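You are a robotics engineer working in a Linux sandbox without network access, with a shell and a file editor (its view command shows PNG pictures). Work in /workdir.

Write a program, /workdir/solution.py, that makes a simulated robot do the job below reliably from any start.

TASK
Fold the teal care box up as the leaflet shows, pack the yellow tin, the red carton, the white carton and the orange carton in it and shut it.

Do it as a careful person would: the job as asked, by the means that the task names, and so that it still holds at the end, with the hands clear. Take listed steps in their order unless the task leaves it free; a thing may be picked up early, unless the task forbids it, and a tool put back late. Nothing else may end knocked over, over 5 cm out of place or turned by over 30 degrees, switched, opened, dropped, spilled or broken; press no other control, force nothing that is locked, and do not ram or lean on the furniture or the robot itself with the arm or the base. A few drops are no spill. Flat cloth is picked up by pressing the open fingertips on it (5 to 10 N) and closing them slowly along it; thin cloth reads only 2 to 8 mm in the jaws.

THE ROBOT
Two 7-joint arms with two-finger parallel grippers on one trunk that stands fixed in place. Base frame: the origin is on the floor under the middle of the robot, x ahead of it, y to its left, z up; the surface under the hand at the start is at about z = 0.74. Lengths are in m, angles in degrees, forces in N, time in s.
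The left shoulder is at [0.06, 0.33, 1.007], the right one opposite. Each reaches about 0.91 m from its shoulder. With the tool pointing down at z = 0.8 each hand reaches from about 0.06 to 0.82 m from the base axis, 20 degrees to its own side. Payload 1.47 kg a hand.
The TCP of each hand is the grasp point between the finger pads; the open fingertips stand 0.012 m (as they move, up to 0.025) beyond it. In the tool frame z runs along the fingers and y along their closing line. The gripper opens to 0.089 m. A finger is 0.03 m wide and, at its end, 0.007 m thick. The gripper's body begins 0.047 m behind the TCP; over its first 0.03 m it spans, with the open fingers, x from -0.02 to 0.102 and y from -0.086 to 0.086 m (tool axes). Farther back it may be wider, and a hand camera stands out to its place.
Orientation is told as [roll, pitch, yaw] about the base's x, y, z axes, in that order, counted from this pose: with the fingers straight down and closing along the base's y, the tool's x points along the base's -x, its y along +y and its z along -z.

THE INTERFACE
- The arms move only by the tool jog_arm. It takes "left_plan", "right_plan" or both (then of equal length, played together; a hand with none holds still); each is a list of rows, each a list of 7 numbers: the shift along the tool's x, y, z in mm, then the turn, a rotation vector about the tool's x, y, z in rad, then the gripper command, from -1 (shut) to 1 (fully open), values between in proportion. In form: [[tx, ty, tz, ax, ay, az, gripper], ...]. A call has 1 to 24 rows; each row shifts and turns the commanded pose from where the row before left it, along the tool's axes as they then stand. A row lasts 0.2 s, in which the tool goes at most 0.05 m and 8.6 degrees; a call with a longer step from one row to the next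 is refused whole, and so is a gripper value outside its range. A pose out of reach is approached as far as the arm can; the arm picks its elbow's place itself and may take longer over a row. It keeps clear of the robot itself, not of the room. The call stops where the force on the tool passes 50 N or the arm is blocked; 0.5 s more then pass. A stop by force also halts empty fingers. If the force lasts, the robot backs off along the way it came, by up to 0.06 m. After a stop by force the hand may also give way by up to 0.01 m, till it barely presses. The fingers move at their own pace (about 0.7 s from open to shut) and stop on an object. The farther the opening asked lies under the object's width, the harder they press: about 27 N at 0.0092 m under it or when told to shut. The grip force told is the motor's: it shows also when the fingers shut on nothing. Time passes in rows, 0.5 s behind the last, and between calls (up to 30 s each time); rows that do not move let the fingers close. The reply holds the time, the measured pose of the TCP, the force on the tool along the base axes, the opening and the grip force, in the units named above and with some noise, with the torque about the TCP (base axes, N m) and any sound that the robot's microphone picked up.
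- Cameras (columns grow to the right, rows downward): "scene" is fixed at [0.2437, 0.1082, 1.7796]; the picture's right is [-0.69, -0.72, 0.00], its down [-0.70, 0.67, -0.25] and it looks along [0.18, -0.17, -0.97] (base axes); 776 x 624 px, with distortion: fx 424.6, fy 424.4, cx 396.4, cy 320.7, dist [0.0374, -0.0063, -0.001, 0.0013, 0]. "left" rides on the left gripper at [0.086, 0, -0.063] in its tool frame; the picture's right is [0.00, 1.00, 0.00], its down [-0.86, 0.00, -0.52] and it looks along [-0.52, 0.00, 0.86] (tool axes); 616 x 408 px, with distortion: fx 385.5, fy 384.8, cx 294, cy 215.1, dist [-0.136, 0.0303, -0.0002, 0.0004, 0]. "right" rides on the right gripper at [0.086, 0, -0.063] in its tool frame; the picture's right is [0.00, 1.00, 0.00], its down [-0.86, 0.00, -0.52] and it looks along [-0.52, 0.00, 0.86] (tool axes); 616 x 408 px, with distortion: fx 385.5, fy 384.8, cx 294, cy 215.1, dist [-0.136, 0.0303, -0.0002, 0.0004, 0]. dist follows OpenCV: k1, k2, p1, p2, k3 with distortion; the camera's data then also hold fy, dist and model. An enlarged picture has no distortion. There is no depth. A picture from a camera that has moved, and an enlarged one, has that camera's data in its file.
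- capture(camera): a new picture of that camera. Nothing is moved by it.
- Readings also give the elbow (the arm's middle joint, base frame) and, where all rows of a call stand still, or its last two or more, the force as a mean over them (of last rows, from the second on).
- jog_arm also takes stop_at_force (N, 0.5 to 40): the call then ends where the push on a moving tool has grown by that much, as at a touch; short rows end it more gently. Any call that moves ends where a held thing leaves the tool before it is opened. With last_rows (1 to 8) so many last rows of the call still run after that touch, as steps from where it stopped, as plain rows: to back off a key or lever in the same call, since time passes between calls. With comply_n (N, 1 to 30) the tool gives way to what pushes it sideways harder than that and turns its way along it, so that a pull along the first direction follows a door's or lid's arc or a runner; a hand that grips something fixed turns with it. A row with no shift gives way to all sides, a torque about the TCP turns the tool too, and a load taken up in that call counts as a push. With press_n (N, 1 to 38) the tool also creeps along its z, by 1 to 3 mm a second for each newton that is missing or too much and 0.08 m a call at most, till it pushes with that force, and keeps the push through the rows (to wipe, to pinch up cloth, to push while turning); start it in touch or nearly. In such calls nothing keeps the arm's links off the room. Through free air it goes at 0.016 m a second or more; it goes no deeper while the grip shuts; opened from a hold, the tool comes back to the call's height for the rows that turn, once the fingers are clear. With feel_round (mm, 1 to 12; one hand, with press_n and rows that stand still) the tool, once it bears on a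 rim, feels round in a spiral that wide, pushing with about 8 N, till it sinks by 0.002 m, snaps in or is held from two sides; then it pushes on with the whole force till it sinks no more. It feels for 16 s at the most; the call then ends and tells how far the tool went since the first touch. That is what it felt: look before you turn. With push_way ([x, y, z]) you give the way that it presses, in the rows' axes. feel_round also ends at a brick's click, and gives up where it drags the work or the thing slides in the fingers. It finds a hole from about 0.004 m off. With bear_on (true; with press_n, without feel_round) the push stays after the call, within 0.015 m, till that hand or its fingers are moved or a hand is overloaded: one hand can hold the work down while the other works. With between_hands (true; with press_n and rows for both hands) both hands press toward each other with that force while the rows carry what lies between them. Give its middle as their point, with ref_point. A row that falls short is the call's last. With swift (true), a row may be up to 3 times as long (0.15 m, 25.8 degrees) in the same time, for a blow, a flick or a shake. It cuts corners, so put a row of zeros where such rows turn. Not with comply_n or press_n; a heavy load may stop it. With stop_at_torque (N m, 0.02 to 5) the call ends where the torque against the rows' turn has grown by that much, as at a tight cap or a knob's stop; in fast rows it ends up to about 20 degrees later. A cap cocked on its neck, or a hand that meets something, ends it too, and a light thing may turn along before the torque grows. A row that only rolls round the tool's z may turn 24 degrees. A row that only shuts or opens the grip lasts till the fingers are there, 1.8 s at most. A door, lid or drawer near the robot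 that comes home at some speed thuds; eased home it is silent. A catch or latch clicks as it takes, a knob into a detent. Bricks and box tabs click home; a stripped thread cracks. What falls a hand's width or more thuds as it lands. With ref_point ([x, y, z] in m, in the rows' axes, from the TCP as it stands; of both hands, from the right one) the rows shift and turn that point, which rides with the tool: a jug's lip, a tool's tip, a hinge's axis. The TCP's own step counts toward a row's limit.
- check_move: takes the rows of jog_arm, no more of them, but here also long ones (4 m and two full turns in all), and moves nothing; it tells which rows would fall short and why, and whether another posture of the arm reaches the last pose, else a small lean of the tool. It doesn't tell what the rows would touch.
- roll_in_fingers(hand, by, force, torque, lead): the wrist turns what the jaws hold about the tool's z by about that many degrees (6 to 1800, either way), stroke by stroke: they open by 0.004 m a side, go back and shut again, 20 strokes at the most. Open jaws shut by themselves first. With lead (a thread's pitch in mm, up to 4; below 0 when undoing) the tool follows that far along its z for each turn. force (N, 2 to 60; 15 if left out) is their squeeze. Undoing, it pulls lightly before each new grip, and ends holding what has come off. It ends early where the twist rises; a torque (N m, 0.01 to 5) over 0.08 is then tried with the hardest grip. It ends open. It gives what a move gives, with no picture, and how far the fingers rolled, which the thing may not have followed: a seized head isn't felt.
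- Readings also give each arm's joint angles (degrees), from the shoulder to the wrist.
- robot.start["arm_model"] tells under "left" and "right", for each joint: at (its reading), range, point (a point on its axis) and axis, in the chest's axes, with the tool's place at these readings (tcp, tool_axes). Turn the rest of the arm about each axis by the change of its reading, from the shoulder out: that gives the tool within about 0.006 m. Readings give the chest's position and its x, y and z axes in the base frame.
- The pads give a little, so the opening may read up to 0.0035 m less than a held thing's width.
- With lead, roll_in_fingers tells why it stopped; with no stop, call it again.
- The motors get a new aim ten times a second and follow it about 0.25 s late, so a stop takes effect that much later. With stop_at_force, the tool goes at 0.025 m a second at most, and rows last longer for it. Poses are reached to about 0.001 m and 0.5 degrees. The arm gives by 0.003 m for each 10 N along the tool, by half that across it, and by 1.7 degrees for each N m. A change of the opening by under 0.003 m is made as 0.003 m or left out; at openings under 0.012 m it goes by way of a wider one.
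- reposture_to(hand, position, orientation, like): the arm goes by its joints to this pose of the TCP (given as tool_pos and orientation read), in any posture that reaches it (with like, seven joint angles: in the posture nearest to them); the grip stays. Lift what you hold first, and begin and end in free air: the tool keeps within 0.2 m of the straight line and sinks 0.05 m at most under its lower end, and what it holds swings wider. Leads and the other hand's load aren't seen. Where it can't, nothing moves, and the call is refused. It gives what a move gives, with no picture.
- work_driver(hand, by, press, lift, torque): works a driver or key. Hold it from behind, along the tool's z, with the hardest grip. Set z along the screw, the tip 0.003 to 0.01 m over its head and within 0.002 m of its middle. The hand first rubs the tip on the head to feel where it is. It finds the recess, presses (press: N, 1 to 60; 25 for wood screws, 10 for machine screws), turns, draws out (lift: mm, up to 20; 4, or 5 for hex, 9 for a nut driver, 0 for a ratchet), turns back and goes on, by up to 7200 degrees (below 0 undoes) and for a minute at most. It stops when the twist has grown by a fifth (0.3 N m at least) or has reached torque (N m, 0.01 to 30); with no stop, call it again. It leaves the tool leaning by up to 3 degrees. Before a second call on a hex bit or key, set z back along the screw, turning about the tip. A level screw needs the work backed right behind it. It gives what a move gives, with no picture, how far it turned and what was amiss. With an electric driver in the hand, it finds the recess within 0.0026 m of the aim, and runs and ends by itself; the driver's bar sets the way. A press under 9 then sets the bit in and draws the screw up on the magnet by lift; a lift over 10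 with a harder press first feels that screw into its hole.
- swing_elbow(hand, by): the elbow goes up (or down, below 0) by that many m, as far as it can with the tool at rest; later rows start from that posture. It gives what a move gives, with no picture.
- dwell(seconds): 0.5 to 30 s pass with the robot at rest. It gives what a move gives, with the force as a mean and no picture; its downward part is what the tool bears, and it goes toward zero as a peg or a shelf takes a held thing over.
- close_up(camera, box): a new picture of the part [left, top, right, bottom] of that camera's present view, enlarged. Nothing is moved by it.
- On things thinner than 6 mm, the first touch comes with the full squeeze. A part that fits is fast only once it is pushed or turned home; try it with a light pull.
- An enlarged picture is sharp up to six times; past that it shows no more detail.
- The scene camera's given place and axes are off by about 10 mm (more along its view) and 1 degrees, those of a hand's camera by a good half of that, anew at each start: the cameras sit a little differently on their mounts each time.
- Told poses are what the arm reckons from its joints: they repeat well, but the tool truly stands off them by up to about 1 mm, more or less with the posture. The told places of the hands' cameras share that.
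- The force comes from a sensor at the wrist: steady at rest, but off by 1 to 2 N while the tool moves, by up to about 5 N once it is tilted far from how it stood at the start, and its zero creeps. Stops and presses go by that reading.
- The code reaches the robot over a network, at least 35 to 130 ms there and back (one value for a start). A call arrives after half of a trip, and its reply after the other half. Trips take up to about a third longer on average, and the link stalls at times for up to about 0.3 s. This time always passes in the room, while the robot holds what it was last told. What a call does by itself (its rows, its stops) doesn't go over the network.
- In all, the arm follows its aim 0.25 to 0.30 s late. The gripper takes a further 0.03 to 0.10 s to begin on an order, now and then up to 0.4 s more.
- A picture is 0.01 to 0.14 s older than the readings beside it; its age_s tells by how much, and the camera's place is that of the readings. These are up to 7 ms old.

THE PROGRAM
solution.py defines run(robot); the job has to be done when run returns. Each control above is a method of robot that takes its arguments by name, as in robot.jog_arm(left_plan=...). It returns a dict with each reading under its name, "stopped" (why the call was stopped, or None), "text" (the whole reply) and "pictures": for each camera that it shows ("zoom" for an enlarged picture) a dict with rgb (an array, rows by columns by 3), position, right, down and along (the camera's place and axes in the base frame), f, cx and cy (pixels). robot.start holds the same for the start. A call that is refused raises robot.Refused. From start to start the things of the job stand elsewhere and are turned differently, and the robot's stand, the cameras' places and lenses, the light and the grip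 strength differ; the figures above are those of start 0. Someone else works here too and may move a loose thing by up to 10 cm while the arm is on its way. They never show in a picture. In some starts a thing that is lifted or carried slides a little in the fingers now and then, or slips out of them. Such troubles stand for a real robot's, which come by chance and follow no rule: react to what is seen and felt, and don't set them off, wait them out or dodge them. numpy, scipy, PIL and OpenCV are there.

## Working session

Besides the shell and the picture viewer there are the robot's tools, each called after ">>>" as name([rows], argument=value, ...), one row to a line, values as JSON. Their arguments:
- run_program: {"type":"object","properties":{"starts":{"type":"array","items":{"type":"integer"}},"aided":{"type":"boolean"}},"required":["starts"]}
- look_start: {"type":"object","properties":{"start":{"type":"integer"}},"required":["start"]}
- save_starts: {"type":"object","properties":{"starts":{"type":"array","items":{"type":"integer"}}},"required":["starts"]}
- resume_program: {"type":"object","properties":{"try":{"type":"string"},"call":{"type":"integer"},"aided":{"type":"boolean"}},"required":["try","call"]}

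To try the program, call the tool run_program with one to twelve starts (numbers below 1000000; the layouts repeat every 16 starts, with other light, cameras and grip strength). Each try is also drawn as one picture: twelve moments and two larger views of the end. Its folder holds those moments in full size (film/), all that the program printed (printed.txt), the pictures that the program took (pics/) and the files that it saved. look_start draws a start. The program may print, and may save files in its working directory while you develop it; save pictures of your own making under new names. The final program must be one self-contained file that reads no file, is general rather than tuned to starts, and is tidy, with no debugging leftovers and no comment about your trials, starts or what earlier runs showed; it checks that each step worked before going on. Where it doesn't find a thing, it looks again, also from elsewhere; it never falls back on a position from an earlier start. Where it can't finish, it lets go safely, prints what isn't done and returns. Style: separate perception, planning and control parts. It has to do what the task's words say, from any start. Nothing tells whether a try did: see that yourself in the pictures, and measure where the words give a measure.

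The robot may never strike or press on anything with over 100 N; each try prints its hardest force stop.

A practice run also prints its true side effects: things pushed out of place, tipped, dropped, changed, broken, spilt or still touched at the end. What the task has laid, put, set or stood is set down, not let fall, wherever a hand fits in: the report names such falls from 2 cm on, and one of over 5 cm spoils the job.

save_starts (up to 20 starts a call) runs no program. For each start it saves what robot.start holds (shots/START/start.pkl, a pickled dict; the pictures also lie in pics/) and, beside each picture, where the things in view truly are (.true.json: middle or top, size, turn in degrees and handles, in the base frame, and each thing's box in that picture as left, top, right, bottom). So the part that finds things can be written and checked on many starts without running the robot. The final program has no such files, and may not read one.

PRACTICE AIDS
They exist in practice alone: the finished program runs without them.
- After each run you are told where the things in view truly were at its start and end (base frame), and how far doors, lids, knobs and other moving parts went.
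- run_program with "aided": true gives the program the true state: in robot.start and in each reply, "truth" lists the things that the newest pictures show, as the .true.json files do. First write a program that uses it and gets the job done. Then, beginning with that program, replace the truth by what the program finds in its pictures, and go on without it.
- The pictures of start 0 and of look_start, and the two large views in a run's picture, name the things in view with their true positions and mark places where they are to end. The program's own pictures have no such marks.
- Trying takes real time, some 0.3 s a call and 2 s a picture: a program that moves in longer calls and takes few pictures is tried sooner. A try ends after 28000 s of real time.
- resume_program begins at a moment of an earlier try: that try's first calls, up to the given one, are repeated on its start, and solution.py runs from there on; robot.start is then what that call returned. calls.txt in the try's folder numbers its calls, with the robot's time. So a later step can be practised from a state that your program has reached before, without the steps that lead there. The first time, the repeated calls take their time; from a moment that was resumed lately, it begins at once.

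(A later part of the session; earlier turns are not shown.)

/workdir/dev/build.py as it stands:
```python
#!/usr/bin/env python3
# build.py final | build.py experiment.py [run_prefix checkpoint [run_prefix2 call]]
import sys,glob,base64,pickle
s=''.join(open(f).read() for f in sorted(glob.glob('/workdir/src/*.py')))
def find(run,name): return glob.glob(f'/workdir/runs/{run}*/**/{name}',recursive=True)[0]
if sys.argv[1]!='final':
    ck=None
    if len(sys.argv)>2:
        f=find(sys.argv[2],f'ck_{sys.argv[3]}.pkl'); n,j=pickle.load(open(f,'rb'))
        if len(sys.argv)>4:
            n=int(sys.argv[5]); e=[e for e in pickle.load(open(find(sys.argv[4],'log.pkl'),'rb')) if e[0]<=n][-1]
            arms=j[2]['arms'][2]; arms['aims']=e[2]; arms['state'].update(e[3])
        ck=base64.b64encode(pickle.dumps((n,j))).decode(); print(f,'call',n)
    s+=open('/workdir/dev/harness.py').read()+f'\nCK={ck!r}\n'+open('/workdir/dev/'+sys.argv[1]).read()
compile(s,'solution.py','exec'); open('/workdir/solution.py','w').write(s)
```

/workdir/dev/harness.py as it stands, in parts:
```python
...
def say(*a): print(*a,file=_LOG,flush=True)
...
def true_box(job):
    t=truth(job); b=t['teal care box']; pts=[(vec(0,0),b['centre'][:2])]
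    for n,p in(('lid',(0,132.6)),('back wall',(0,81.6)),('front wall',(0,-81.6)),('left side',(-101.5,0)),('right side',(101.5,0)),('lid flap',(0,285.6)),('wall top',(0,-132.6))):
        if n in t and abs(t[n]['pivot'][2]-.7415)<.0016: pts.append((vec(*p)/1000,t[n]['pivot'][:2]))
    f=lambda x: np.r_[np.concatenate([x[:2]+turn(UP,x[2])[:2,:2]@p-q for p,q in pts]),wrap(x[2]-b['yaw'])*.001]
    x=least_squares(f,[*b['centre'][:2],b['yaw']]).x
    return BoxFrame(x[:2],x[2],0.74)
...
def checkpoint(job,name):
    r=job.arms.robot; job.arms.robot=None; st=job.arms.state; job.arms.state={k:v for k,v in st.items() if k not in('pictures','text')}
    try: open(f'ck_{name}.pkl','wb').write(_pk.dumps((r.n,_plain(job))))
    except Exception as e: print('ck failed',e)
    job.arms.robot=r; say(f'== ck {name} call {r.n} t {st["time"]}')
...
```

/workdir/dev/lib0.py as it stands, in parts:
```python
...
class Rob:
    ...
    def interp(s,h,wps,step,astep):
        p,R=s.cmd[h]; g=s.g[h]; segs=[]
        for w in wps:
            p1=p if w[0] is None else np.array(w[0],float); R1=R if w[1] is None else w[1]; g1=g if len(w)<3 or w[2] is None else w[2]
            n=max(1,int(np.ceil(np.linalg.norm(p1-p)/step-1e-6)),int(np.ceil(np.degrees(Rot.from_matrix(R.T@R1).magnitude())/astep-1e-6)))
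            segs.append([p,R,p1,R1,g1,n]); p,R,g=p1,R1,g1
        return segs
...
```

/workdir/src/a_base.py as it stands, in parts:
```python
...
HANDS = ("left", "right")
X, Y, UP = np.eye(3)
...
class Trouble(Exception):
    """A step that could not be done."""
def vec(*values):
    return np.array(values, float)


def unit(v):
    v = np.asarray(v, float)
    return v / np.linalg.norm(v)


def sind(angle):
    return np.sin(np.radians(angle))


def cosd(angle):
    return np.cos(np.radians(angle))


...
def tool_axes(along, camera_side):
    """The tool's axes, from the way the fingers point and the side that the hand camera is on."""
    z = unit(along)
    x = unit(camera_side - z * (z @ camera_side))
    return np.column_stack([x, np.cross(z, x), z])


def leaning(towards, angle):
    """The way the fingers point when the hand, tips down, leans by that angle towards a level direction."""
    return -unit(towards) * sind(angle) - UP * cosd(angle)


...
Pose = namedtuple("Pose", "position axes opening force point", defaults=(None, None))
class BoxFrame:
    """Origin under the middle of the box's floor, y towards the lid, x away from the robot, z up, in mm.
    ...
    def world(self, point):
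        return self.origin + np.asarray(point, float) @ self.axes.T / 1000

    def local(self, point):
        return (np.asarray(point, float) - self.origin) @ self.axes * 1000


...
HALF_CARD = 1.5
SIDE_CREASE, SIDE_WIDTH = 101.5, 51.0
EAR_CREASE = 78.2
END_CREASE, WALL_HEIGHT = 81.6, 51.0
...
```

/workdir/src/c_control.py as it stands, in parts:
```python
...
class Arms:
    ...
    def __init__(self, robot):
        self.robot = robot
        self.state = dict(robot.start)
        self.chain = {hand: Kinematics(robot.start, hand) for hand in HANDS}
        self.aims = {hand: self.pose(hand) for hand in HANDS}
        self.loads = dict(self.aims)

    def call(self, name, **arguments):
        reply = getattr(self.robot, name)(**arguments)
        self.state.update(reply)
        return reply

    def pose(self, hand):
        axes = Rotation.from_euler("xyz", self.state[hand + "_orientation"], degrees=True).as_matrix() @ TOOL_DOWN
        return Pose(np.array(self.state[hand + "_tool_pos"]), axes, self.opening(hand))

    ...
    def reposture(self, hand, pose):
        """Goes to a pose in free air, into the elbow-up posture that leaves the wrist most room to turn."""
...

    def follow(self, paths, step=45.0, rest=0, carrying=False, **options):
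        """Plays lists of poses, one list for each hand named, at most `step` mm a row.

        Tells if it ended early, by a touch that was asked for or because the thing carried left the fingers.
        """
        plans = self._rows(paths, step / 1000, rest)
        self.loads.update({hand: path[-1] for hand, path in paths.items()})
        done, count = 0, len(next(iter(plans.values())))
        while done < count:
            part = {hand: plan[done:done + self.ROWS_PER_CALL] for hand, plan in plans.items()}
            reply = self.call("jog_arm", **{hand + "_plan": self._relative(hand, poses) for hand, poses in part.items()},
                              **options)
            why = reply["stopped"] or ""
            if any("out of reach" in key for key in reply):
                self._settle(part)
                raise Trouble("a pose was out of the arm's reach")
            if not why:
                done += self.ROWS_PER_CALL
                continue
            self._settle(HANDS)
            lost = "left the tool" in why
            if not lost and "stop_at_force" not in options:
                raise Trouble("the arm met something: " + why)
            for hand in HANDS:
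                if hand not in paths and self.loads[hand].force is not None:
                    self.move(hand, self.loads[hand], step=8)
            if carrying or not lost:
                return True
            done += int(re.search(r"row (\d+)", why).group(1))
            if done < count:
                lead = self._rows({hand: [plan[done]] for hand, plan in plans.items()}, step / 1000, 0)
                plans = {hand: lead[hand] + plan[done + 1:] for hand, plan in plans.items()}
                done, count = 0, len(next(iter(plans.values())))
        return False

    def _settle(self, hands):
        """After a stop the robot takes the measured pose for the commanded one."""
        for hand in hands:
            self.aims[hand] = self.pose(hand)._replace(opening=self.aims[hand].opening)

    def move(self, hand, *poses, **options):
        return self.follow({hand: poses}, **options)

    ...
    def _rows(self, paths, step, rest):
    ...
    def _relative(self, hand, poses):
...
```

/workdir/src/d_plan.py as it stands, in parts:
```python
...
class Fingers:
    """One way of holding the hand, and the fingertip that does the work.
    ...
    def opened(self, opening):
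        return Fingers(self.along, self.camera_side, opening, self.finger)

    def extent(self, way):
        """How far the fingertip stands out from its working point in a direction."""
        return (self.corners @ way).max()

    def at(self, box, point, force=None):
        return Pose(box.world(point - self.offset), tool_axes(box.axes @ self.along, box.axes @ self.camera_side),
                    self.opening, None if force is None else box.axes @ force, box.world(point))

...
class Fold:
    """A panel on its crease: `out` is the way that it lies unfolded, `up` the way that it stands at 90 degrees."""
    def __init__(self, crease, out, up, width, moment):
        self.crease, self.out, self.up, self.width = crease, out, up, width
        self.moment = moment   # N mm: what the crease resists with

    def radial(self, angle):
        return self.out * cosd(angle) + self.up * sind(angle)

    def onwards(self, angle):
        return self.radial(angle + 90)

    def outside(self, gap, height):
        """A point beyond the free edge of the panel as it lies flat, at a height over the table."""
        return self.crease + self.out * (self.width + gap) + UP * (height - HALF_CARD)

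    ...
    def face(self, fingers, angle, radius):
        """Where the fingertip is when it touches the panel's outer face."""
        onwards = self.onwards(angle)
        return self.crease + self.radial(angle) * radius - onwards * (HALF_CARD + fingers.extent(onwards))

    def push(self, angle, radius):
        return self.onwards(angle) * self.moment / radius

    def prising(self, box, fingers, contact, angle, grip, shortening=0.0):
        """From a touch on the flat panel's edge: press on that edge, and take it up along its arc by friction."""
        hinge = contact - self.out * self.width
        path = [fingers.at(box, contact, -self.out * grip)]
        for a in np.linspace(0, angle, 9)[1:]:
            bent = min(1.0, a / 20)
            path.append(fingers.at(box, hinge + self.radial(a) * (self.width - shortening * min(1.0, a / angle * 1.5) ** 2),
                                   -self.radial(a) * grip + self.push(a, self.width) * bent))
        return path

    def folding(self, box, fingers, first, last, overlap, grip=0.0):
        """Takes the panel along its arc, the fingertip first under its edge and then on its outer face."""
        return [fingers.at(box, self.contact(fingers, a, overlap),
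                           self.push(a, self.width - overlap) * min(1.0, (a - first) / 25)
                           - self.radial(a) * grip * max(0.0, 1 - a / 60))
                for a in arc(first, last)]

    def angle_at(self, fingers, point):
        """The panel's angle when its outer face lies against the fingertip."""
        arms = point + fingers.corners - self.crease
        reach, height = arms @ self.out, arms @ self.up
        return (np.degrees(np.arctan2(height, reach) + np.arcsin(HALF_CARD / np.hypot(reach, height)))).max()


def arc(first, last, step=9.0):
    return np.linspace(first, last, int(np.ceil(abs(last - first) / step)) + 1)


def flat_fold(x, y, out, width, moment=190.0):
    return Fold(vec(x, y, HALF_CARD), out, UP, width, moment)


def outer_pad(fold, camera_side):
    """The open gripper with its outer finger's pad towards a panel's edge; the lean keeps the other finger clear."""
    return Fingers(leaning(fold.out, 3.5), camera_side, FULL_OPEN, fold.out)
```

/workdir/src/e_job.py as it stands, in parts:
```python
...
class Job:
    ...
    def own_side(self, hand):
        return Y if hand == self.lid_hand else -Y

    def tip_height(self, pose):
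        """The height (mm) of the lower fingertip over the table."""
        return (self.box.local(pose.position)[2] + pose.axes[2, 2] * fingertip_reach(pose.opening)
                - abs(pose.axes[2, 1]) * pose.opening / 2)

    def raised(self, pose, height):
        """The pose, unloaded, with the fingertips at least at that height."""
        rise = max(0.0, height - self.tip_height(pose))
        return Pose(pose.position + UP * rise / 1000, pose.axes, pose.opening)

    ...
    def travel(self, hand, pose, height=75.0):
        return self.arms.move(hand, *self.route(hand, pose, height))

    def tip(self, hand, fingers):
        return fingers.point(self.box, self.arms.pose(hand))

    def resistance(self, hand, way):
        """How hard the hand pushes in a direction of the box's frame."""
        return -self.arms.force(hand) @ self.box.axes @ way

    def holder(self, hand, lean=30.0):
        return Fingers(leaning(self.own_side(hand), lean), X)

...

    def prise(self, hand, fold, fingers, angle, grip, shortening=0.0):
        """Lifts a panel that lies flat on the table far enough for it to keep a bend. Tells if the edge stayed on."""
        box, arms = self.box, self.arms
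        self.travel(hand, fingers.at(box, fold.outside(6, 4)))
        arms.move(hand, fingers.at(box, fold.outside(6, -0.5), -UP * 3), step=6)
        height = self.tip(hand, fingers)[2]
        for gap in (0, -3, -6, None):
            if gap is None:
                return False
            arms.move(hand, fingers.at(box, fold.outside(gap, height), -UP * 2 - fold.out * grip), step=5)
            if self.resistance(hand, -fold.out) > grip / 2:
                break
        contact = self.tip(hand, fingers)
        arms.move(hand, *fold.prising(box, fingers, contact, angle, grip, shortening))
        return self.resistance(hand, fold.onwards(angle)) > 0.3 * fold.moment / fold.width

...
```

```bash
cd /workdir && cat runs/014_start3/log.txt | cut -c1-170; cat runs/017_start3/log.txt | cut -c1-170
```

```text
25 54s  |F [-86.5 -24.7 35.0] F[0.3 0.3 -0.1] w89 | lbe=-2 lfe=-2 ls=71 rs=70 d[0 0] 0
26 57s  |F [-25.4 -25.2 30.9] F[-4.3 -0.5 7.3] w89 | lbe=-8 lfe=-8 ls=139
27 58s  |F [-21.7 -25.1 26.2] F[-8.3 -1.6 14.7] w89 | lbe=-27 lfe=-27 ls=147
8 150.37878647958345
28 59s  |F [-20.7 -25.2 24.3] F[-6.1 -0.8 14.3] w89 | lbe=-39 lfe=-39 ls=150
14 153.32141047638527
29 60s  |F [-19.8 -25.4 20.2] F[-4.7 1.3 10.5] w89 | lbe=-62 lfe=-62 ls=156
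20 158.93530798976087
30 62s  |F [-75.2 -24.9 41.0] F[0.3 -0.0 0.0] w89 | lbe=-30 lfe=-30 ls=85
31 64s  |F [86.7 -25.0 33.9] F[-0.3 -0.1 -0.2] w89 |
32 67s  |F [27.6 -24.5 30.1] F[7.7 0.2 4.9] w89 | rbe=-5 rfe=-5 rs=138
33 68s  |F [23.6 -24.7 24.2] F[9.1 0.6 17.9] w89 | rbe=-29 rfe=-29 rs=148
17 151.5566894396299
34 70s  |F [75.9 -24.6 41.3] F[-0.1 0.2 -0.1] w89 | rbe=-13 rfe=-13 rs=80
== ck sides call 34 t 70.0
35 74s fold_ear |F [147.6 -97.5 18.3] F[0.2 -0.1 0.2] w0 |
36 78s sweep<fold_ear |F [65.2 -48.6 18.4] F[-0.6 -0.3 0.3] w0 | rfe=146 rs=76
37 79s sweep<fold_ear |F [65.6 -109.1 17.7] F[0.0 0.4 -0.2] w0 | rfe=77
38 82s fold_ear |F [-147.5 -98.0 17.7] F[-0.2 0.0 0.2] w0 |
39 85s sweep<fold_ear |F [-63.7 -48.5 18.4] F[0.7 -0.3 0.4] w0 | lfe=146 ls=82
40 87s sweep<fold_ear |F [-66.0 -109.3 18.1] F[-0.2 0.1 0.3] w0 | lfe=75
41 89s hold |F [0.4 -45.6 9.4] F[-0.1 -0.2 0.4] w0 |
42 90s hold |F [-0.3 -45.4 3.6] F[-0.4 0.3 11.3] w0 |
43 91s let_go |L [-1.6 62.9 73.6] F[0.6 0.4 -0.5] w0 |
44 93s fold_ear |L [-147.7 97.2 17.8] F[0.2 0.6 0.1] w0 |
45 97s sweep<fold_ear |L [-65.0 47.6 17.7] F[1.0 1.0 0.2] w0 | lbe=148
46 98s sweep<fold_ear |L [-67.1 108.8 18.0] F[0.0 0.2 0.0] w0 | lbe=75
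47 101s fold_ear |L [146.6 97.0 18.1] F[0.5 0.6 0.1] w0 |
48 104s sweep<fold_ear |L [64.4 47.8 18.1] F[0.0 0.6 0.5] w0 | rbe=145 rs=77
49 106s sweep<fold_ear |L [65.9 109.6 17.9] F[0.5 0.2 0.5] w0 | rbe=74
50 108s hold |L [-0.1 62.2 8.6] F[0.6 0.1 0.7] w0 |
51 110s hold |L [-0.4 61.8 3.5] F[2.0 0.7 16.6] w0 |
52 111s let_go |F [0.6 -46.4 75.2] F[0.0 0.0 -0.2] w0 |
== ck ears call 52 t 111.1
74 138s  |F [0.3 -224.8 7.4] F[-0.0 -0.1 -0.3] w30 | iw=3 lbe=75 lfe=74 ls=81 rbe=74 rs=77 wt=16 d[0 0] 0
75 140s  |F [0.0 -201.7 12.4] F[0.7 -1.3 -0.1] w30 | iw=5 wt=21
76 141s  |F [0.4 -186.5 39.1] F[-0.6 -2.1 0.0] w30 | fw=10 iw=10 wt=33 d[0 -1] 0
77 142s  |F [0.4 -164.7 60.3] F[-0.1 -2.2 -1.1] w30 | fw=19 iw=13 rfe=76 wt=41 d[0 -1] 0 tilt1
78 143s  |F [0.3 -138.5 74.8] F[1.3 -2.3 -0.2] w30 | fw=36 d[0 -1] 0
79 144s  |F [-0.2 -110.4 83.9] F[0.1 -2.4 0.2] w31 | fw=54 lfe=78 ls=78 wt=42
80 145s  |F [-0.5 -80.2 83.4] F[0.5 -1.7 2.5] w31 | fw=72 lfe=84 rfe=84 rs=74 wt=44
82 146s  |F [-1.2 -76.1 71.9] F[1.3 -1.1 2.9] w48 | fw=85 iw=15 lfe=92 rfe=94 wt=45
83 146s  |F [-1.2 -68.5 64.7] F[1.0 -0.0 5.1] w48 | fw=89 iw=18 lfe=98 ls=79 rfe=101 rs=77 wt=49
85 148s  |F [-1.3 -63.7 56.4] F[-0.5 1.0 6.5] w49 | fw=91 iw=20 lfe=103 ls=82 rfe=107 rs=80 wt=56
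86 149s  |F [-1.1 -61.7 48.7] F[-0.1 0.3 6.4] w45 | iw=28 ls=84 rs=84 wt=61
88 150s  |F [-0.9 -62.1 45.2] F[-2.6 0.1 10.0] w42 | iw=40 lfe=100 ls=86 rfe=106 rs=87
89 151s  |F [-1.2 -65.8 35.5] F[-0.6 -0.3 3.9] w38 | fw=88 iw=42 lfe=91 ls=88 rfe=91 rs=88 wt=80
91 153s ! |F [-1.5 -67.4 29.1] F[0.5 -0.7 2.0] w34 | iw=38 lfe=90 ls=90 rfe=90 rs=90 wt=95
   ! ['stopped in row 1 (right hand): the held thing left the tool; the commanded pose is now the measured one']
92 154s ! |F [-0.2 -71.1 25.4] F[0.7 -0.7 1.2] w25 | iw=52 wt=97 d[0 0] 0
   ! ['stopped in row 1 (right hand): the held thing left the tool; the commanded pose is now the measured one']
94 156s  |F [0.9 -72.9 24.2] F[-2.9 2.0 11.3] w20 | iw=62 d[1 1] 0
95 157s  |F [1.9 -73.8 24.1] F[-2.2 3.4 11.1] w19 | iw=64 wt=96 d[1 0] 1
== ck pinched call 95 t 157.3
96 159s  |F [0.5 -77.9 20.1] F[0.3 1.3 2.4] w41 | iw=51 wt=94 d[1 -6] 0
```

```bash
cd /workdir && python3 - <<'EOF'
import re
s=open('src/c_control.py').read()
a=s.index('    def follow('); b=s.index('    def _settle(')
s=s[:a]+'''    def follow(self, paths, step=45.0, rest=0, carrying=False, **options):
        """Plays lists of poses, one list for each hand named, at most `step` mm a row.

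        Tells if it ended early, by a touch that was asked for or because the thing carried left the fingers.
        Card that springs out from between the fingers stops a call too; then the path is taken up again.
        """
        plans, stops = self._rows(paths, step / 1000, rest), 0
        self.loads.update(dict.fromkeys(paths))
        while any(plans.values()):
            part = {hand + "_plan": self._relative(hand, plan[:self.ROWS_PER_CALL]) for hand, plan in plans.items()}
            reply = self.call("jog_arm", **part, **options)
            why = reply["stopped"] or ""
            if any("out of reach" in key for key in reply):
                self._settle(paths)
                raise Trouble("a pose was out of the arm's reach")
            if not why:
                plans = {hand: plan[self.ROWS_PER_CALL:] for hand, plan in plans.items()}
                continue
            self._settle(HANDS)
            lost, stops = "left the tool" in why, stops + 1
            if stops > 8 or not lost and "stop_at_force" not in options:
                raise Trouble("the arm met something: " + why)
            for hand, load in list(self.loads.items()):
                if load:
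                    self.move(hand, load, step=8)
            if carrying or not lost:
                return True
            row = int(re.search(r"row (\\d+)", why).group(1))
            plans = {hand: plan[min(row, len(plan) - 1):] for hand, plan in plans.items()}
            lead = self._rows({hand: plan[:1] for hand, plan in plans.items()}, min(step, 12) / 1000, 0)
            plans = {hand: lead[hand] + plan[1:] for hand, plan in plans.items()}
        self.loads.update({hand: path[-1] for hand, path in paths.items() if path[-1].force is not None})
        return False

'''+s[b:]
s=s.replace("self.loads = dict(self.aims)","self.loads = {}\n        self.clicks = 0")
s=s.replace("""        self.state.update(reply)
        return reply""","""        self.state.update(reply)
        self.clicks += str(reply.get("heard", "")).count("click")
        return reply""")
open('src/c_control.py','w').write(s)

s=open('src/e_job.py').read()
a=s.index('    def holder(')
s=s[:a]+'''    def holder(self, hand, lean=22.0):
        return Fingers(leaning(self.own_side(hand), lean), X)

    def hold(self, hand, x, y, press, lean=22.0, height=75.0):
        """Holds the card down on the table, leaning to the hand's own side to leave room for the other."""
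        fingers = self.holder(hand, lean)
        spot = vec(x, y, 2 * HALF_CARD + fingers.extent(-UP) - 0.6)
        self.travel(hand, fingers.at(self.box, spot + UP * 4), height)
        self.arms.move(hand, fingers.at(self.box, spot), fingers.at(self.box, spot, -UP * press), step=6)
        if self.resistance(hand, -UP) < press / 2:
            raise Trouble("found nothing to hold down")

    def let_go(self, hand, height=75.0):
        here = self.arms.pose(hand)._replace(opening=self.arms.aims[hand].opening)
        self.arms.move(hand, here, self.raised(here, self.tip_height(here) + 3), self.raised(here, height))

    def meet_edge(self, hand, fold, fingers, grip):
        """Slides the fingertip over the table up to a flat panel's edge and presses on it. Tells where that is."""
        box, arms = self.box, self.arms
        self.travel(hand, fingers.at(box, fold.outside(6, 4)))
        arms.move(hand, fingers.at(box, fold.outside(6, -0.5), -UP * 3), step=6)
        height = self.tip(hand, fingers)[2]
        for gap in (0, -3, -6):
            arms.move(hand, fingers.at(box, fold.outside(gap, height), -UP * 2 - fold.out * grip), step=5)
            if self.resistance(hand, -fold.out) > grip / 2:
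                return self.tip(hand, fingers)
        raise Trouble("did not meet the panel's edge")

    def prise(self, hand, fold, fingers, angle, grip):
        """Lifts a panel that lies flat on the table far enough for it to keep a bend. Tells if the edge stayed on."""
        contact = self.meet_edge(hand, fold, fingers, grip)
        self.arms.move(hand, *fold.prising(self.box, fingers, contact, angle, grip))
        return self.resistance(hand, fold.onwards(angle)) > 0.3 * fold.moment / fold.width

    def fold_over(self, hand, fold, overhangs, most, press):
        """Folds a side or a wing from flat to well past upright, so that it stands when it has sprung back."""
        box, arms = self.box, self.arms
        fingers = outer_pad(fold, self.own_side(hand))
        if overhangs:
            scoop = outer_pad(fold, self.own_side(hand), 12)
            self.travel(hand, scoop.at(box, fold.outside(8, -8)))
            path = fold.folding(box, scoop, 0, 45, 12, 6) + fold.folding(box, fingers, 0, most - 10, 11)[6:]
        else:
            if not self.prise(hand, fold, fingers, 45, 10):
                raise Trouble("the edge slipped off the finger")
            arms.move(hand, fingers.at(box, fold.outside(6, 36)), fingers.at(box, fold.outside(6, 4)))
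            path = fold.folding(box, fingers, 18, most - 10, 11, 6)
        arms.move(hand, *path)
        arms.move(hand, fingers.at(box, fold.contact(fingers, most, 11), fold.onwards(most - 5) * press), step=4)
        self.angle = fold.angle_at(fingers, self.tip(hand, fingers))
        arms.move(hand, *[fingers.at(box, fold.contact(fingers, a, 11)) for a in arc(most - 15, 70, 20)])

    def fold_ear(self, hand, x, y, most):
        box, arms = self.box, self.arms
        fold = Fold(vec(x * SIDE_CREASE, y * EAR_CREASE, 18), y * Y, -x * X, 59, 60)
        fingers = Fingers(leaning(unit(self.own_side(hand) - X * (x > 0) * 0.5), 12), X)
        self.travel(hand, fingers.at(box, fold.face(fingers, -40, 44)))
        arms.move(hand, *[fingers.at(box, fold.face(fingers, a, 44), fold.push(a, 44) * (a > 0)) for a in arc(-30, most, 15)])
        arms.move(hand, *[fingers.at(box, fold.face(fingers, a, 44)) for a in arc(most - 20, 70, 20)])

    def raise_front(self):
        box, arms, hand = self.box, self.arms, self.front_hand
        inner = flat_fold(0, -136, -Y, 52.7)
        pad = outer_pad(inner, X)
        if not self.prise(hand, inner, pad, 70, 10):
            raise Trouble("the edge slipped off the finger")
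        wall = flat_fold(0, -END_CREASE, -Y, 103)
        fingers = Fingers(leaning(-Y, 20), X, 30, Y)
        arms.move(hand, pad.at(box, self.tip(hand, pad) - Y * 35 + UP * 5), pad.at(box, wall.outside(35, 50)))
        arms.move(hand, fingers.at(box, wall.outside(32, 50)), fingers.at(box, wall.outside(25, 13)), rest=1)
        arms.move(hand, *wall.folding(box, fingers, 12, 104, 15))

    def roll_inner(self):
        box, arms, hand = self.box, self.arms, self.front_hand
        roll, top = Fold(vec(0, -78.2, 54), UP, Y, 49, 190), vec(0, -83.6, 52)
        path = []
        for angle in (45, 60, 75, 90, 105, 115, 125, 135, 145, 155):
            lean = np.interp(angle, [85, 155], [20, -16])
            fingers = Fingers(leaning(-Y, lean), X, 48, Y)
            point = roll.face(fingers, angle, np.interp(angle, [100, 145], [36, 44]))
            if angle > 85:
                fingers = fingers.opened((point[1] - top[1]) / cosd(lean) if lean > 0
                                         else (point - top) @ vec(0, cosd(lean), sind(lean)))
            force = roll.push(angle, 36) if angle < 100 else -UP * np.interp(angle, [105, 125, 155], [7, 6, 0])
            path.append(fingers.at(box, point, force))
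        arms.move(hand, *path)
        path = []
        for lean, opening in ((-16, 32), (-12, 27), (-8, 22), (-4, 16), (0, 11), (3, 11)):
            fingers = Fingers(leaning(-Y, lean), X, opening, -Y)
            arms.move(hand, fingers.at(box, top + fingers.along * 36, -UP - Y * 2)._replace(opening=0.0), rest=1)
        self.pinch = arms.opening(hand)
        fingers = Fingers(-UP, X)
        arms.move(hand, fingers.opened(36).at(box, vec(0, -78.2, 18)), rest=2)
        arms.move(hand, fingers.opened(36).at(box, vec(0, -78.2, 62)), fingers.at(box, vec(0, -77, 62)), rest=2)
        arms.move(hand, fingers.at(box, vec(0, -77, 54.5)), fingers.at(box, vec(0, -77, 54.2), -UP * 20), step=4, rest=1)
        arms.move(hand, fingers.at(box, vec(0, -77, 75)))

    def drag(self, target):
        box, arms = self.box, self.arms
        spots = {self.front_hand: vec(-30, -30, 3.4), self.lid_hand: vec(-30, 200, 3.4)}
        fingers = {hand: self.holder(hand, 15) for hand in HANDS}
        arms.follow({hand: [fingers[hand].at(box, spots[hand] + UP * up) for up in (80, 4)] for hand in HANDS})
        arms.follow({hand: [fingers[hand].at(box, spots[hand], -UP * press) for press in (0, 12)] for hand in HANDS}, step=6)
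        path = {}
        for hand in HANDS:
            way = unit(box.local(target.world(spots[hand])) - spots[hand])
            path[hand] = [fingers[hand].at(target, spots[hand] + way * 3, -UP * 12 + way * 5)]
        arms.follow(path, step=8)
        arms.follow({hand: [fingers[hand].at(target, spots[hand] + UP * up) for up in (2, 80)] for hand in HANDS})
'''
open('src/e_job.py','w').write(s)
s=open('src/d_plan.py').read()
s=s.replace('def outer_pad(fold, camera_side):','def outer_pad(fold, camera_side, lean=3.5):').replace('leaning(fold.out, 3.5)','leaning(fold.out, lean)')
s=s.replace('angle, grip, shortening=0.0):','angle, grip):').replace("(self.width - shortening * min(1.0, a / angle * 1.5) ** 2)","self.width")
open('src/d_plan.py','w').write(s)
EOF
cat > dev/x8.py <<'EOF'
def experiment(job):
    a=job.arms; job.box=true_box(job); F,L=job.front_hand,job.lid_hand
    for h,sg in(('left',1),('right',-1)): a.reposture(h,Pose(vec(.45,.3*sg,1.02),tool_axes(-UP,vec(0,sg,0)),88.7))
    job.drag(BoxFrame((0.455+0.115,-0.13),0,0.74))
    job.box=B=true_box(job); say(B.origin*1000,B.yaw)
    a.move(F,Fingers(-UP,-Y,88.7).at(B,vec(50,-100,100)))
    job.hold(L,0,62,25)
    checkpoint(job,'held')
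    for x in(1,-1):
        job.fold_over(F,flat_fold(x*SIDE_CREASE,-25,x*X,SIDE_WIDTH),x<0,155,14); say('angle',job.angle)
    job.box=B=true_box(job); checkpoint(job,'sides')
    for x in(-1,1): job.fold_ear(F,x,-1,152)
    job.hold(F,0,-45,12); job.let_go(L)
    for x in(-1,1): job.fold_ear(L,x,1,168)
    job.hold(L,0,62,20); job.let_go(F)
    job.box=B=true_box(job); checkpoint(job,'ears')
    job.raise_front(); checkpoint(job,'front')
    job.roll_inner(); say('pinch',job.pinch,'clicks',a.clicks)
    job.box=B=true_box(job); checkpoint(job,'seated')
EOF
python3 dev/build.py x8.py
```

```text
(no output)
```

>>> run_program(starts=[3], aided=true)

```text
start 3: the program ran to its end; ended at 31 s after 13 calls; force stops 0; side effects: care box is still touched; picture: runs/025_start3/film.png
truly, at the start (base frame, m): teal care box middle [0.612, -0.19, 0.741], turned 3.0 degrees; yellow tin middle [0.72, 0.224, 0.75], turned 55.0 degrees; teal care box inside top [0.612, -0.188, 0.743], turned 3.0 degrees; red carton middle [0.524, 0.265, 0.75], turned 102.0 degrees; white carton middle [0.505, -0.397, 0.749], turned 117.0 degrees; orange carton middle [0.712, -0.453, 0.75], turned 111.0 degrees; teal care box left front ear middle [0.49, -0.304, 0.741], turned to -0.0 degrees (shut 90.0, open 0.0); teal care box inner wall middle [0.62, -0.354, 0.741], turned to -0.0 degrees (shut 90.0, open 0.0); teal care box wall top middle [0.619, -0.326, 0.741], turned to -0.0 degrees (shut 90.0, open 0.0); teal care box front wall middle [0.617, -0.297, 0.741], turned to -0.0 degrees (shut 90.0, open 0.0); teal care box left lid wing middle [0.485, 0.017, 0.741], turned to 0.0 degrees (shut 90.0, open 0.0); teal care box lid flap middle [0.597,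 0.116, 0.741], turned to 0.0 degrees (shut 90.0, open 0.0); teal care box left side middle [0.485, -0.196, 0.741], turned to 0.0 degrees (shut 90.0, open 0.0); teal care box lid middle [0.602, 0.019, 0.741], turned to 0.0 degrees (shut 90.0, open 0.0); teal care box left back ear middle [0.48, -0.09, 0.741], turned to 0.0 degrees (shut 90.0, open 0.0); teal care box right front ear middle [0.744, -0.291, 0.741], turned to -0.0 degrees (shut 90.0, open 0.0)
truly, at the end (base frame, m): teal care box middle [0.582, -0.14, 0.741], turned 1.0 degrees; yellow tin middle [0.72, 0.224, 0.75], turned 55.0 degrees; teal care box inside top [0.582, -0.138, 0.743], turned 1.0 degrees; red carton middle [0.524, 0.265, 0.75], turned 102.0 degrees; white carton middle [0.505, -0.397, 0.749], turned 117.0 degrees; orange carton middle [0.712, -0.453, 0.75], turned 111.0 degrees; teal care box back wall middle [0.58, -0.032, 0.742], turned to 0.3 degrees (shut 90.0, open 0.0); teal care box right side middle [0.709, -0.138, 0.743], turned to 2.6 degrees (shut 90.0, open 0.0); teal care box right front ear middle [0.711, -0.245, 0.743], turned to 0.1 degrees (shut 90.0, open 0.0); teal care box front wall middle [0.584, -0.247, 0.742], turned to -0.0 degrees (shut 90.0, open 0.0); teal care box left back ear middle [0.453, -0.035, 0.742], turned to 0.2 degrees (shut 90.0, open 0.0); teal care box right back ear middle [0.707, -0.031, 0.743], turned to 0.2 degrees (shut 90.0, open 0.0); teal care box lid middle [0.578, 0.07, 0.742], turned to -0.4 degrees (shut 90.0, open 0.0); teal care box left side middle [0.455, -0.142, 0.742], turned to 0.2 degrees (shut 90.0, open 0.0); teal care box wall top middle [0.584, -0.276, 0.742], turned to 0.0 degrees (shut 90.0, open 0.0); teal care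 box inner wall middle [0.585, -0.304, 0.742], turned to -0.0 degrees (shut 90.0, open 0.0)
truly, parts that move: teal care box left front ear turns from 90 (shut) to 0 (open) degrees: -0 at the start, -0 to -0 on the way, 0 at the end; teal care box inner wall turns from 90 (shut) to 0 (open) degrees: -0 at the start, -0 to -0 on the way, -0 at the end; teal care box wall top turns from 90 (shut) to 0 (open) degrees: -0 at the start, -0 to -0 on the way, 0 at the end; teal care box front wall turns from 90 (shut) to 0 (open) degrees: -0 at the start, -0 to -0 on the way, -0 at the end; teal care box left lid wing turns from 90 (shut) to 0 (open) degrees: 0 at the start, 0 to 0.3 on the way, 0.3 at the end; teal care box lid flap turns from 90 (shut) to 0 (open) degrees: 0 at the start, 0 to 0.3 on the way, 0.3 at the end; teal care box left side turns from 90 (shut) to 0 (open) degrees: 0 at the start, 0 to 0.2 on the way, 0.2 at the end; teal care box lid turns from 90 (shut) to 0 (open) degrees: 0 at the start, -0.4 to 0 on the way, -0.4 at the end
Traceback (most recent call last):
  File "solution.py", line 621, in run
    try: experiment(job)
         ~~~~~~~~~~^^^^^
  File "solution.py", line 635, in experiment
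    job.fold_over(F,flat_fold(x*SIDE_CREASE,-25,x*X,SIDE_WIDTH),x<0,155,14); say('angle',job.angle)
    ~~~~~~~~~~~~~^^^^^^^^^^^^^^^^^^^^^^^^^^^^^^^^^^^^^^^^^^^^^^^^^^^^^^^^^^
  File "solution.py", line 479, in fold_over
    raise Trouble("the edge slipped off the finger")
<run_path>.Trouble: the edge slipped off the finger
```

```bash
cd /workdir && dev/l | cut -c1-190
```

```text
/workdir/runs/025_start3
1 6s reposture |L [-138.5 497.4 267.3] F[0.1 0.3 0.1] w89 | d[0 0] 0
2 9s reposture |F [-167.6 -102.1 267.9] F[0.2 -0.1 0.1] w89 |
3 12s drag |L [-29.9 199.3 7.8] F[0.7 0.1 0.3] w0 |F [-29.7 -29.7 8.1] F[0.1 0.1 0.4] w0 |
4 13s drag |L [-30.4 200.2 2.9] F[-0.1 0.4 12.6] w0 |F [-30.2 -30.2 2.8] F[0.9 -0.3 10.9] w0 |
5 16s drag |L [-60.8 265.5 3.0] F[2.6 -3.9 11.9] w0 |F [-72.1 35.6 2.9] F[1.5 -4.6 12.4] w0 | d[-26 52] -1
6 18s drag |L [-59.6 263.5 83.1] F[0.2 0.4 0.2] w0 |F [-70.4 33.8 83.7] F[-0.2 -0.1 0.3] w0 | d[-26 53] -1
[ 583.6 -139.4  740. ] 1.5505986695731053
7 20s  |F [50.4 -100.3 99.0] F[0.2 -0.2 0.1] w89 | d[0 0] 0
8 22s hold |L [-0.5 61.8 7.9] F[0.5 0.2 0.0] w0 |
9 24s hold |L [-0.6 62.2 2.8] F[0.3 1.2 25.1] w0 |
== ck held call 9 t 24.2
10 27s meet_edge<prise |F [114.4 -24.1 7.3] F[0.0 0.0 0.1] w89 |
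11 28s meet_edge<prise |F [114.4 -24.5 2.0] F[0.2 -0.0 3.3] w89 |
12 29s meet_edge<prise |F [107.8 -24.0 2.5] F[6.2 -0.2 4.2] w89 |
13 31s prise<fold_over |F [86.3 -22.6 31.3] F[-0.0 -0.2 -0.2] w89 | rs=3 d[-2 -1] -1
```

```bash
cd /workdir && cat runs/016_start3/log.txt | cut -c1-170; grep -h -A3 "prise" runs/01[23]_start3/log.txt | cut -c1-170 | head -40; cat dev/geo.py | head -40
```

```text
53 113s  |F [0.7 -151.4 6.2] F[0.2 0.1 0.2] w88 | lbe=75 lfe=74 ls=81 rbe=74 rfe=77 rs=77 d[0 0] 0
54 114s  |F [-0.5 -152.2 2.1] F[-1.0 -0.4 4.1] w89 |
55 115s  |F [-0.0 -143.6 2.4] F[-1.1 -7.0 4.2] w89 |
[  -0.  -187.8   -0.3]
56 116s  |F [-0.2 -143.0 4.7] F[-0.6 -7.5 -0.2] w89 |
      4 [0.9 1.2 1.3] edge -188.7 3.6 pad -187.3 2.0
57 117s  |F [-0.1 -142.5 8.2] F[-0.3 -7.6 0.0] w89 | fw=2 wt=1
      8 [1.8 3.1 4.2] edge -188.5 7.1 pad -186.8 5.5
58 118s  |F [-0.1 -141.7 13.8] F[1.1 -7.7 0.1] w89 | fw=3 iw=2 wt=3
      14 [3.3 6.1 8.6] edge -188.0 12.5 pad -186.0 11.1
59 118s  |F [0.1 -140.9 18.9] F[-0.2 -7.6 0.2] w89 | fw=4 iw=4 wt=4
      20 [ 4.5  9.  13.1] edge -187.2 17.7 pad -185.2 16.2
60 120s  |F [0.3 -164.7 12.0] F[0.1 0.1 0.1] w88 | fw=0 iw=1 wt=1 d[0 1] 0
61 121s  |F [0.9 -151.8 13.0] F[-0.0 -0.2 -0.2] w88 | d[0 0] 0
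62 122s  |F [0.1 -152.4 9.2] F[-1.1 -1.4 4.6] w89 |
63 124s  |F [0.2 -143.3 9.9] F[-0.2 -5.5 4.1] w89 | d[0 1] 0
[   0.2 -186.7    0.7]
64 124s  |F [0.2 -143.1 12.3] F[-0.6 -8.1 -0.2] w89 |
      4 [1.4 2.1 2.9] edge -188.6 5.5 pad -186.5 3.0
65 125s  |F [0.0 -142.5 16.3] F[1.0 -7.5 -0.1] w89 | fw=3
      8 [2.8 4.3 5.5] edge -188.4 9.2 pad -186.0 7.0
66 126s  |F [0.2 -142.0 21.0] F[-0.2 -8.7 0.3] w89 | iw=3 wt=3
      14 [3.9 7.  9.7] edge -187.8 14.1 pad -185.4 11.7
67 127s  |F [0.4 -140.8 26.6] F[-0.1 -9.2 0.7] w89 | fw=5 iw=5 wt=5
      20 [ 5.1 10.2 14.8] edge -186.8 19.8 pad -184.2 17.3
68 128s  |F [0.3 -166.0 18.5] F[0.2 0.2 0.1] w88 | fw=0 iw=1 wt=1
69 130s  |F [-0.2 -151.1 5.8] F[0.2 -0.0 -0.2] w88 |
70 131s  |F [0.1 -151.7 2.1] F[-1.2 -0.5 4.0] w89 |
71 132s  |F [0.5 -142.3 2.9] F[-0.9 -6.0 4.3] w89 |
[   0.5 -186.6    0.2]
72 134s  |F [0.5 -109.0 51.5] F[-0.4 -7.2 8.0] w89 | iw=19 wt=49 d[0 2] 0
      70 [-0.1 49.2 68.4] edge -155.2 52.4 pad -153.2 48.8
73 136s  |F [1.2 -164.3 13.1] F[0.0 0.0 -0.1] w88 | iw=5 wt=21
10 25s prise<fold_side |F [114.1 -25.1 7.5] F[0.0 0.1 0.4] w89 |
11 26s feel<prise! |F [114.4 -24.5 2.5] F[-0.2 0.0 0.4] w89 |
12 28s feel<prise! |F [107.5 -25.3 2.7] F[0.0 0.0 0.3] w89 | d[-1 -1] 0
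13 30s prise<fold_side |F [86.5 -24.6 31.3] F[-0.1 0.0 0.0] w89 | d[-6 0] -1
--
15 34s prise<fold_side |F [114.4 -25.3 6.6] F[0.0 0.0 0.1] w89 |
16 35s prise<fold_side |F [114.8 -25.1 2.0] F[0.2 -0.0 3.5] w89 |
17 36s prise<fold_side |F [107.7 -24.4 2.5] F[6.6 -0.2 4.7] w89 |
18 39s prise<fold_side |F [91.8 -25.5 37.1] F[9.0 -1.6 2.6] w89 | rs=41 d[-2 0] 0
19 40s fold_side |F [115.6 -24.4 10.5] F[0.2 0.2 1.2] w89 | rs=15
20 44s fold_side |F [26.6 -24.9 29.2] F[3.7 -0.3 8.4] w89 | rbe=-4 rfe=-4 rs=137
21 45s fold_side |F [75.5 -24.7 40.6] F[-0.0 -0.1 0.1] w89 | rbe=-1 rfe=-1 rs=70
import json,numpy as np
from scipy.optimize import least_squares
obs=[]
for s in range(16):
    seen={}
    for c in ['scene','left','right']:
        for t in json.load(open(f'shots/{s}/pics/000_{c}.true.json'))['things']: seen[t['name']]=t
    b=seen['teal care box']
    obs.append((s,b,seen))
keys={}
rows=[]
for s,b,seen in obs:
    for n,t in seen.items():
        if n.startswith('teal care box '):
            for f in('centre','pivot'):
                if f in t: rows.append((s,(n[14:],f),t[f][:2]))
            if 'handles' in t: rows.append((s,(n[14:],'h'),t['handles'][0][:2]))
ks=sorted({r[1] for r in rows}); ki={k:i for i,k in enumerate(ks)}
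def res(x):
    P=x[:48].reshape(16,3);Q=x[48:].reshape(-1,2);r=[]
    for s,k,v in rows:
        c,sn=np.cos(P[s,2]),np.sin(P[s,2]);q=Q[ki[k]]
        r+= [P[s,0]+c*q[0]-sn*q[1]-v[0],P[s,1]+sn*q[0]+c*q[1]-v[1]]
    for s,b,_ in obs: r+=[P[s,0]-b['centre'][0],P[s,1]-b['centre'][1],(P[s,2]-np.radians(b['yaw']))*.05]
    r+=[Q[ki[('lid flap','pivot')]][0]*10]
    return np.array(r)
x0=np.r_[np.array([[*b['centre'][:2],np.radians(b['yaw'])] for s,b,_ in obs]).ravel(),np.zeros(2*len(ks))]
r=least_squares(res,x0);print(np.std(r.fun))
for k in ks: print(k,np.round(r.x[48:].reshape(-1,2)[ki[k]]*1000,1),sum(1 for a in rows if a[1]==k))
np.save('dev/true_poses.npy',r.x[:48].reshape(16,3))
for s,b,seen in obs:
    if 'leaflet' in seen: print(seen['leaflet'])
```

```bash
cd /workdir
python3 - <<'EOF'
s=open('src/e_job.py').read()
s=s.replace('''    def holder(self, hand, lean=22.0):
        return Fingers(leaning(self.own_side(hand), lean), X)
''','''    def holder(self, hand, lean=22.0, camera_side=X):
        return Fingers(leaning(self.own_side(hand), lean), camera_side)
''').replace("press, lean=22.0, height=75.0):","press, lean=22.0, camera_side=X, height=75.0):").replace("fingers = self.holder(hand, lean)\n","fingers = self.holder(hand, lean, camera_side)\n")
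s=s.replace("return self.resistance(hand, fold.onwards(angle)) > 0.3 * fold.moment / fold.width","return self.resistance(hand, -fold.radial(angle - 20)) > 3.0")
s=s.replace("self.prise(hand, fold, fingers, 45, 10)","self.prise(hand, fold, fingers, 45, 14)").replace("self.prise(hand, inner, pad, 70, 10)","self.prise(hand, inner, pad, 70, 11)")
open('src/e_job.py','w').write(s)
s=open('dev/x8.py').read()
a=s.index("    for h,sg"); b=s.index("    a.move(F,Fingers")
s=s[:a]+"    B=job.box; a.loads={}; a.clicks=0\n"+s[b:]
s=s.replace("job.hold(L,0,62,25)","job.hold(L,0,38,30,25,Y)").replace("x*SIDE_CREASE,-25,","x*SIDE_CREASE,-10,").replace("    a.move(F,Fingers(-UP,-Y,88.7).at(B,vec(50,-100,100)))\n","")
s=s.replace("    for x in(-1,1): job.fold_ear(F,x,-1,152)","    for x in(-1,1): job.fold_ear(F,x,-1,152)")
open('dev/x8.py','w').write(s)
EOF
python3 dev/build.py x8.py 025 held 025 7
```

```text
/workdir/runs/025_start3/ck_held.pkl call 7
```

>>> resume_program(try="025_start3", call=7, aided=true)

```text
start 3: the program ran to its end; ended at 125 s after 52 calls; force stops 0; side effects: care box is still touched; care box inner is still touched; picture: runs/026_start3/film.png
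truly, at the start (base frame, m): teal care box middle [0.612, -0.19, 0.741], turned 3.0 degrees; yellow tin middle [0.72, 0.224, 0.75], turned 55.0 degrees; teal care box inside top [0.612, -0.188, 0.743], turned 3.0 degrees; red carton middle [0.524, 0.265, 0.75], turned 102.0 degrees; white carton middle [0.505, -0.397, 0.749], turned 117.0 degrees; orange carton middle [0.712, -0.453, 0.75], turned 111.0 degrees; teal care box left front ear middle [0.49, -0.304, 0.741], turned to -0.0 degrees (shut 90.0, open 0.0); teal care box inner wall middle [0.62, -0.354, 0.741], turned to -0.0 degrees (shut 90.0, open 0.0); teal care box wall top middle [0.619, -0.326, 0.741], turned to -0.0 degrees (shut 90.0, open 0.0); teal care box front wall middle [0.617, -0.297, 0.741], turned to -0.0 degrees (shut 90.0, open 0.0); teal care box left lid wing middle [0.485, 0.017, 0.741], turned to 0.0 degrees (shut 90.0, open 0.0); teal care box lid flap middle [0.597, 0.116, 0.741], turned to 0.0 degrees (shut 90.0, open 0.0); teal care box left side middle [0.485, -0.196, 0.741], turned to 0.0 degrees (shut 90.0, open 0.0); teal care box lid middle [0.602, 0.019, 0.741], turned to 0.0 degrees (shut 90.0, open 0.0); teal care box left back ear middle [0.48, -0.09, 0.741], turned to 0.0 degrees (shut 90.0, open 0.0); teal care box right front ear middle [0.744, -0.291, 0.741], turned to -0.0 degrees (shut 90.0, open 0.0)
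truly, at the end (base frame, m): teal care box middle [0.584, -0.138, 0.741], turned 1.0 degrees; yellow tin middle [0.72, 0.224, 0.75], turned 55.0 degrees; teal care box inside top [0.583, -0.137, 0.743], turned 1.0 degrees; red carton middle [0.524, 0.265, 0.75], turned 102.0 degrees; white carton middle [0.505, -0.397, 0.749], turned 117.0 degrees; orange carton middle [0.712, -0.453, 0.75], turned 111.0 degrees; teal care box inner wall middle [0.585, -0.21, 0.814], turned to 47.0 degrees (shut 90.0, open 0.0); teal care box back wall middle [0.581, -0.031, 0.742], turned to 0.3 degrees (shut 90.0, open 0.0); teal care box wall top middle [0.586, -0.229, 0.795], turned to 15.0 degrees (shut 90.0, open 0.0); teal care box front wall middle [0.585, -0.225, 0.767], turned to 79.0 degrees (shut 90.0, open 0.0); teal care box left back ear middle [0.502, -0.058, 0.772], turned to 83.3 degrees (shut 90.0, open 0.0); teal care box right back ear middle [0.661, -0.054, 0.772], turned to 81.0 degrees (shut 90.0, open 0.0); teal care box right front ear middle [0.664, -0.216, 0.773], turned to 86.6 degrees (shut 90.0, open 0.0); teal care box left side middle [0.477, -0.141, 0.767], turned to 77.5 degrees (shut 90.0, open 0.0); teal care box right side middle [0.691, -0.136, 0.767], turned to 77.3 degrees (shut 90.0, open 0.0); teal care box lid middle [0.579, 0.071, 0.742], turned to -0.3 degrees (shut 90.0, open 0.0)
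truly, parts that move: teal care box left front ear turns from 90 (shut) to 0 (open) degrees: -0 at the start, -28.2 to 145.2 on the way, 86.6 at the end; teal care box inner wall turns from 90 (shut) to 0 (open) degrees: -0 at the start, -0 to 76.4 on the way, 47 at the end; teal care box wall top turns from 90 (shut) to 0 (open) degrees: -0 at the start, -0 to 32.1 on the way, 15 at the end; teal care box front wall turns from 90 (shut) to 0 (open) degrees: -0 at the start, -0.1 to 93 on the way, 79 at the end; teal care box left lid wing turns from 90 (shut) to 0 (open) degrees: 0 at the start, 0 to 0.3 on the way, 0.3 at the end; teal care box lid flap turns from 90 (shut) to 0 (open) degrees: 0 at the start, 0 to 0.3 on the way, 0.3 at the end; teal care box left side turns from 90 (shut) to 0 (open) degrees: 0 at the start, 0 to 147.6 on the way, 77.5 at the end; teal care box lid turns from 90 (shut) to 0 (open) degrees: 0 at the start, -0.4 to 0 on the way, -0.3 at the end
```

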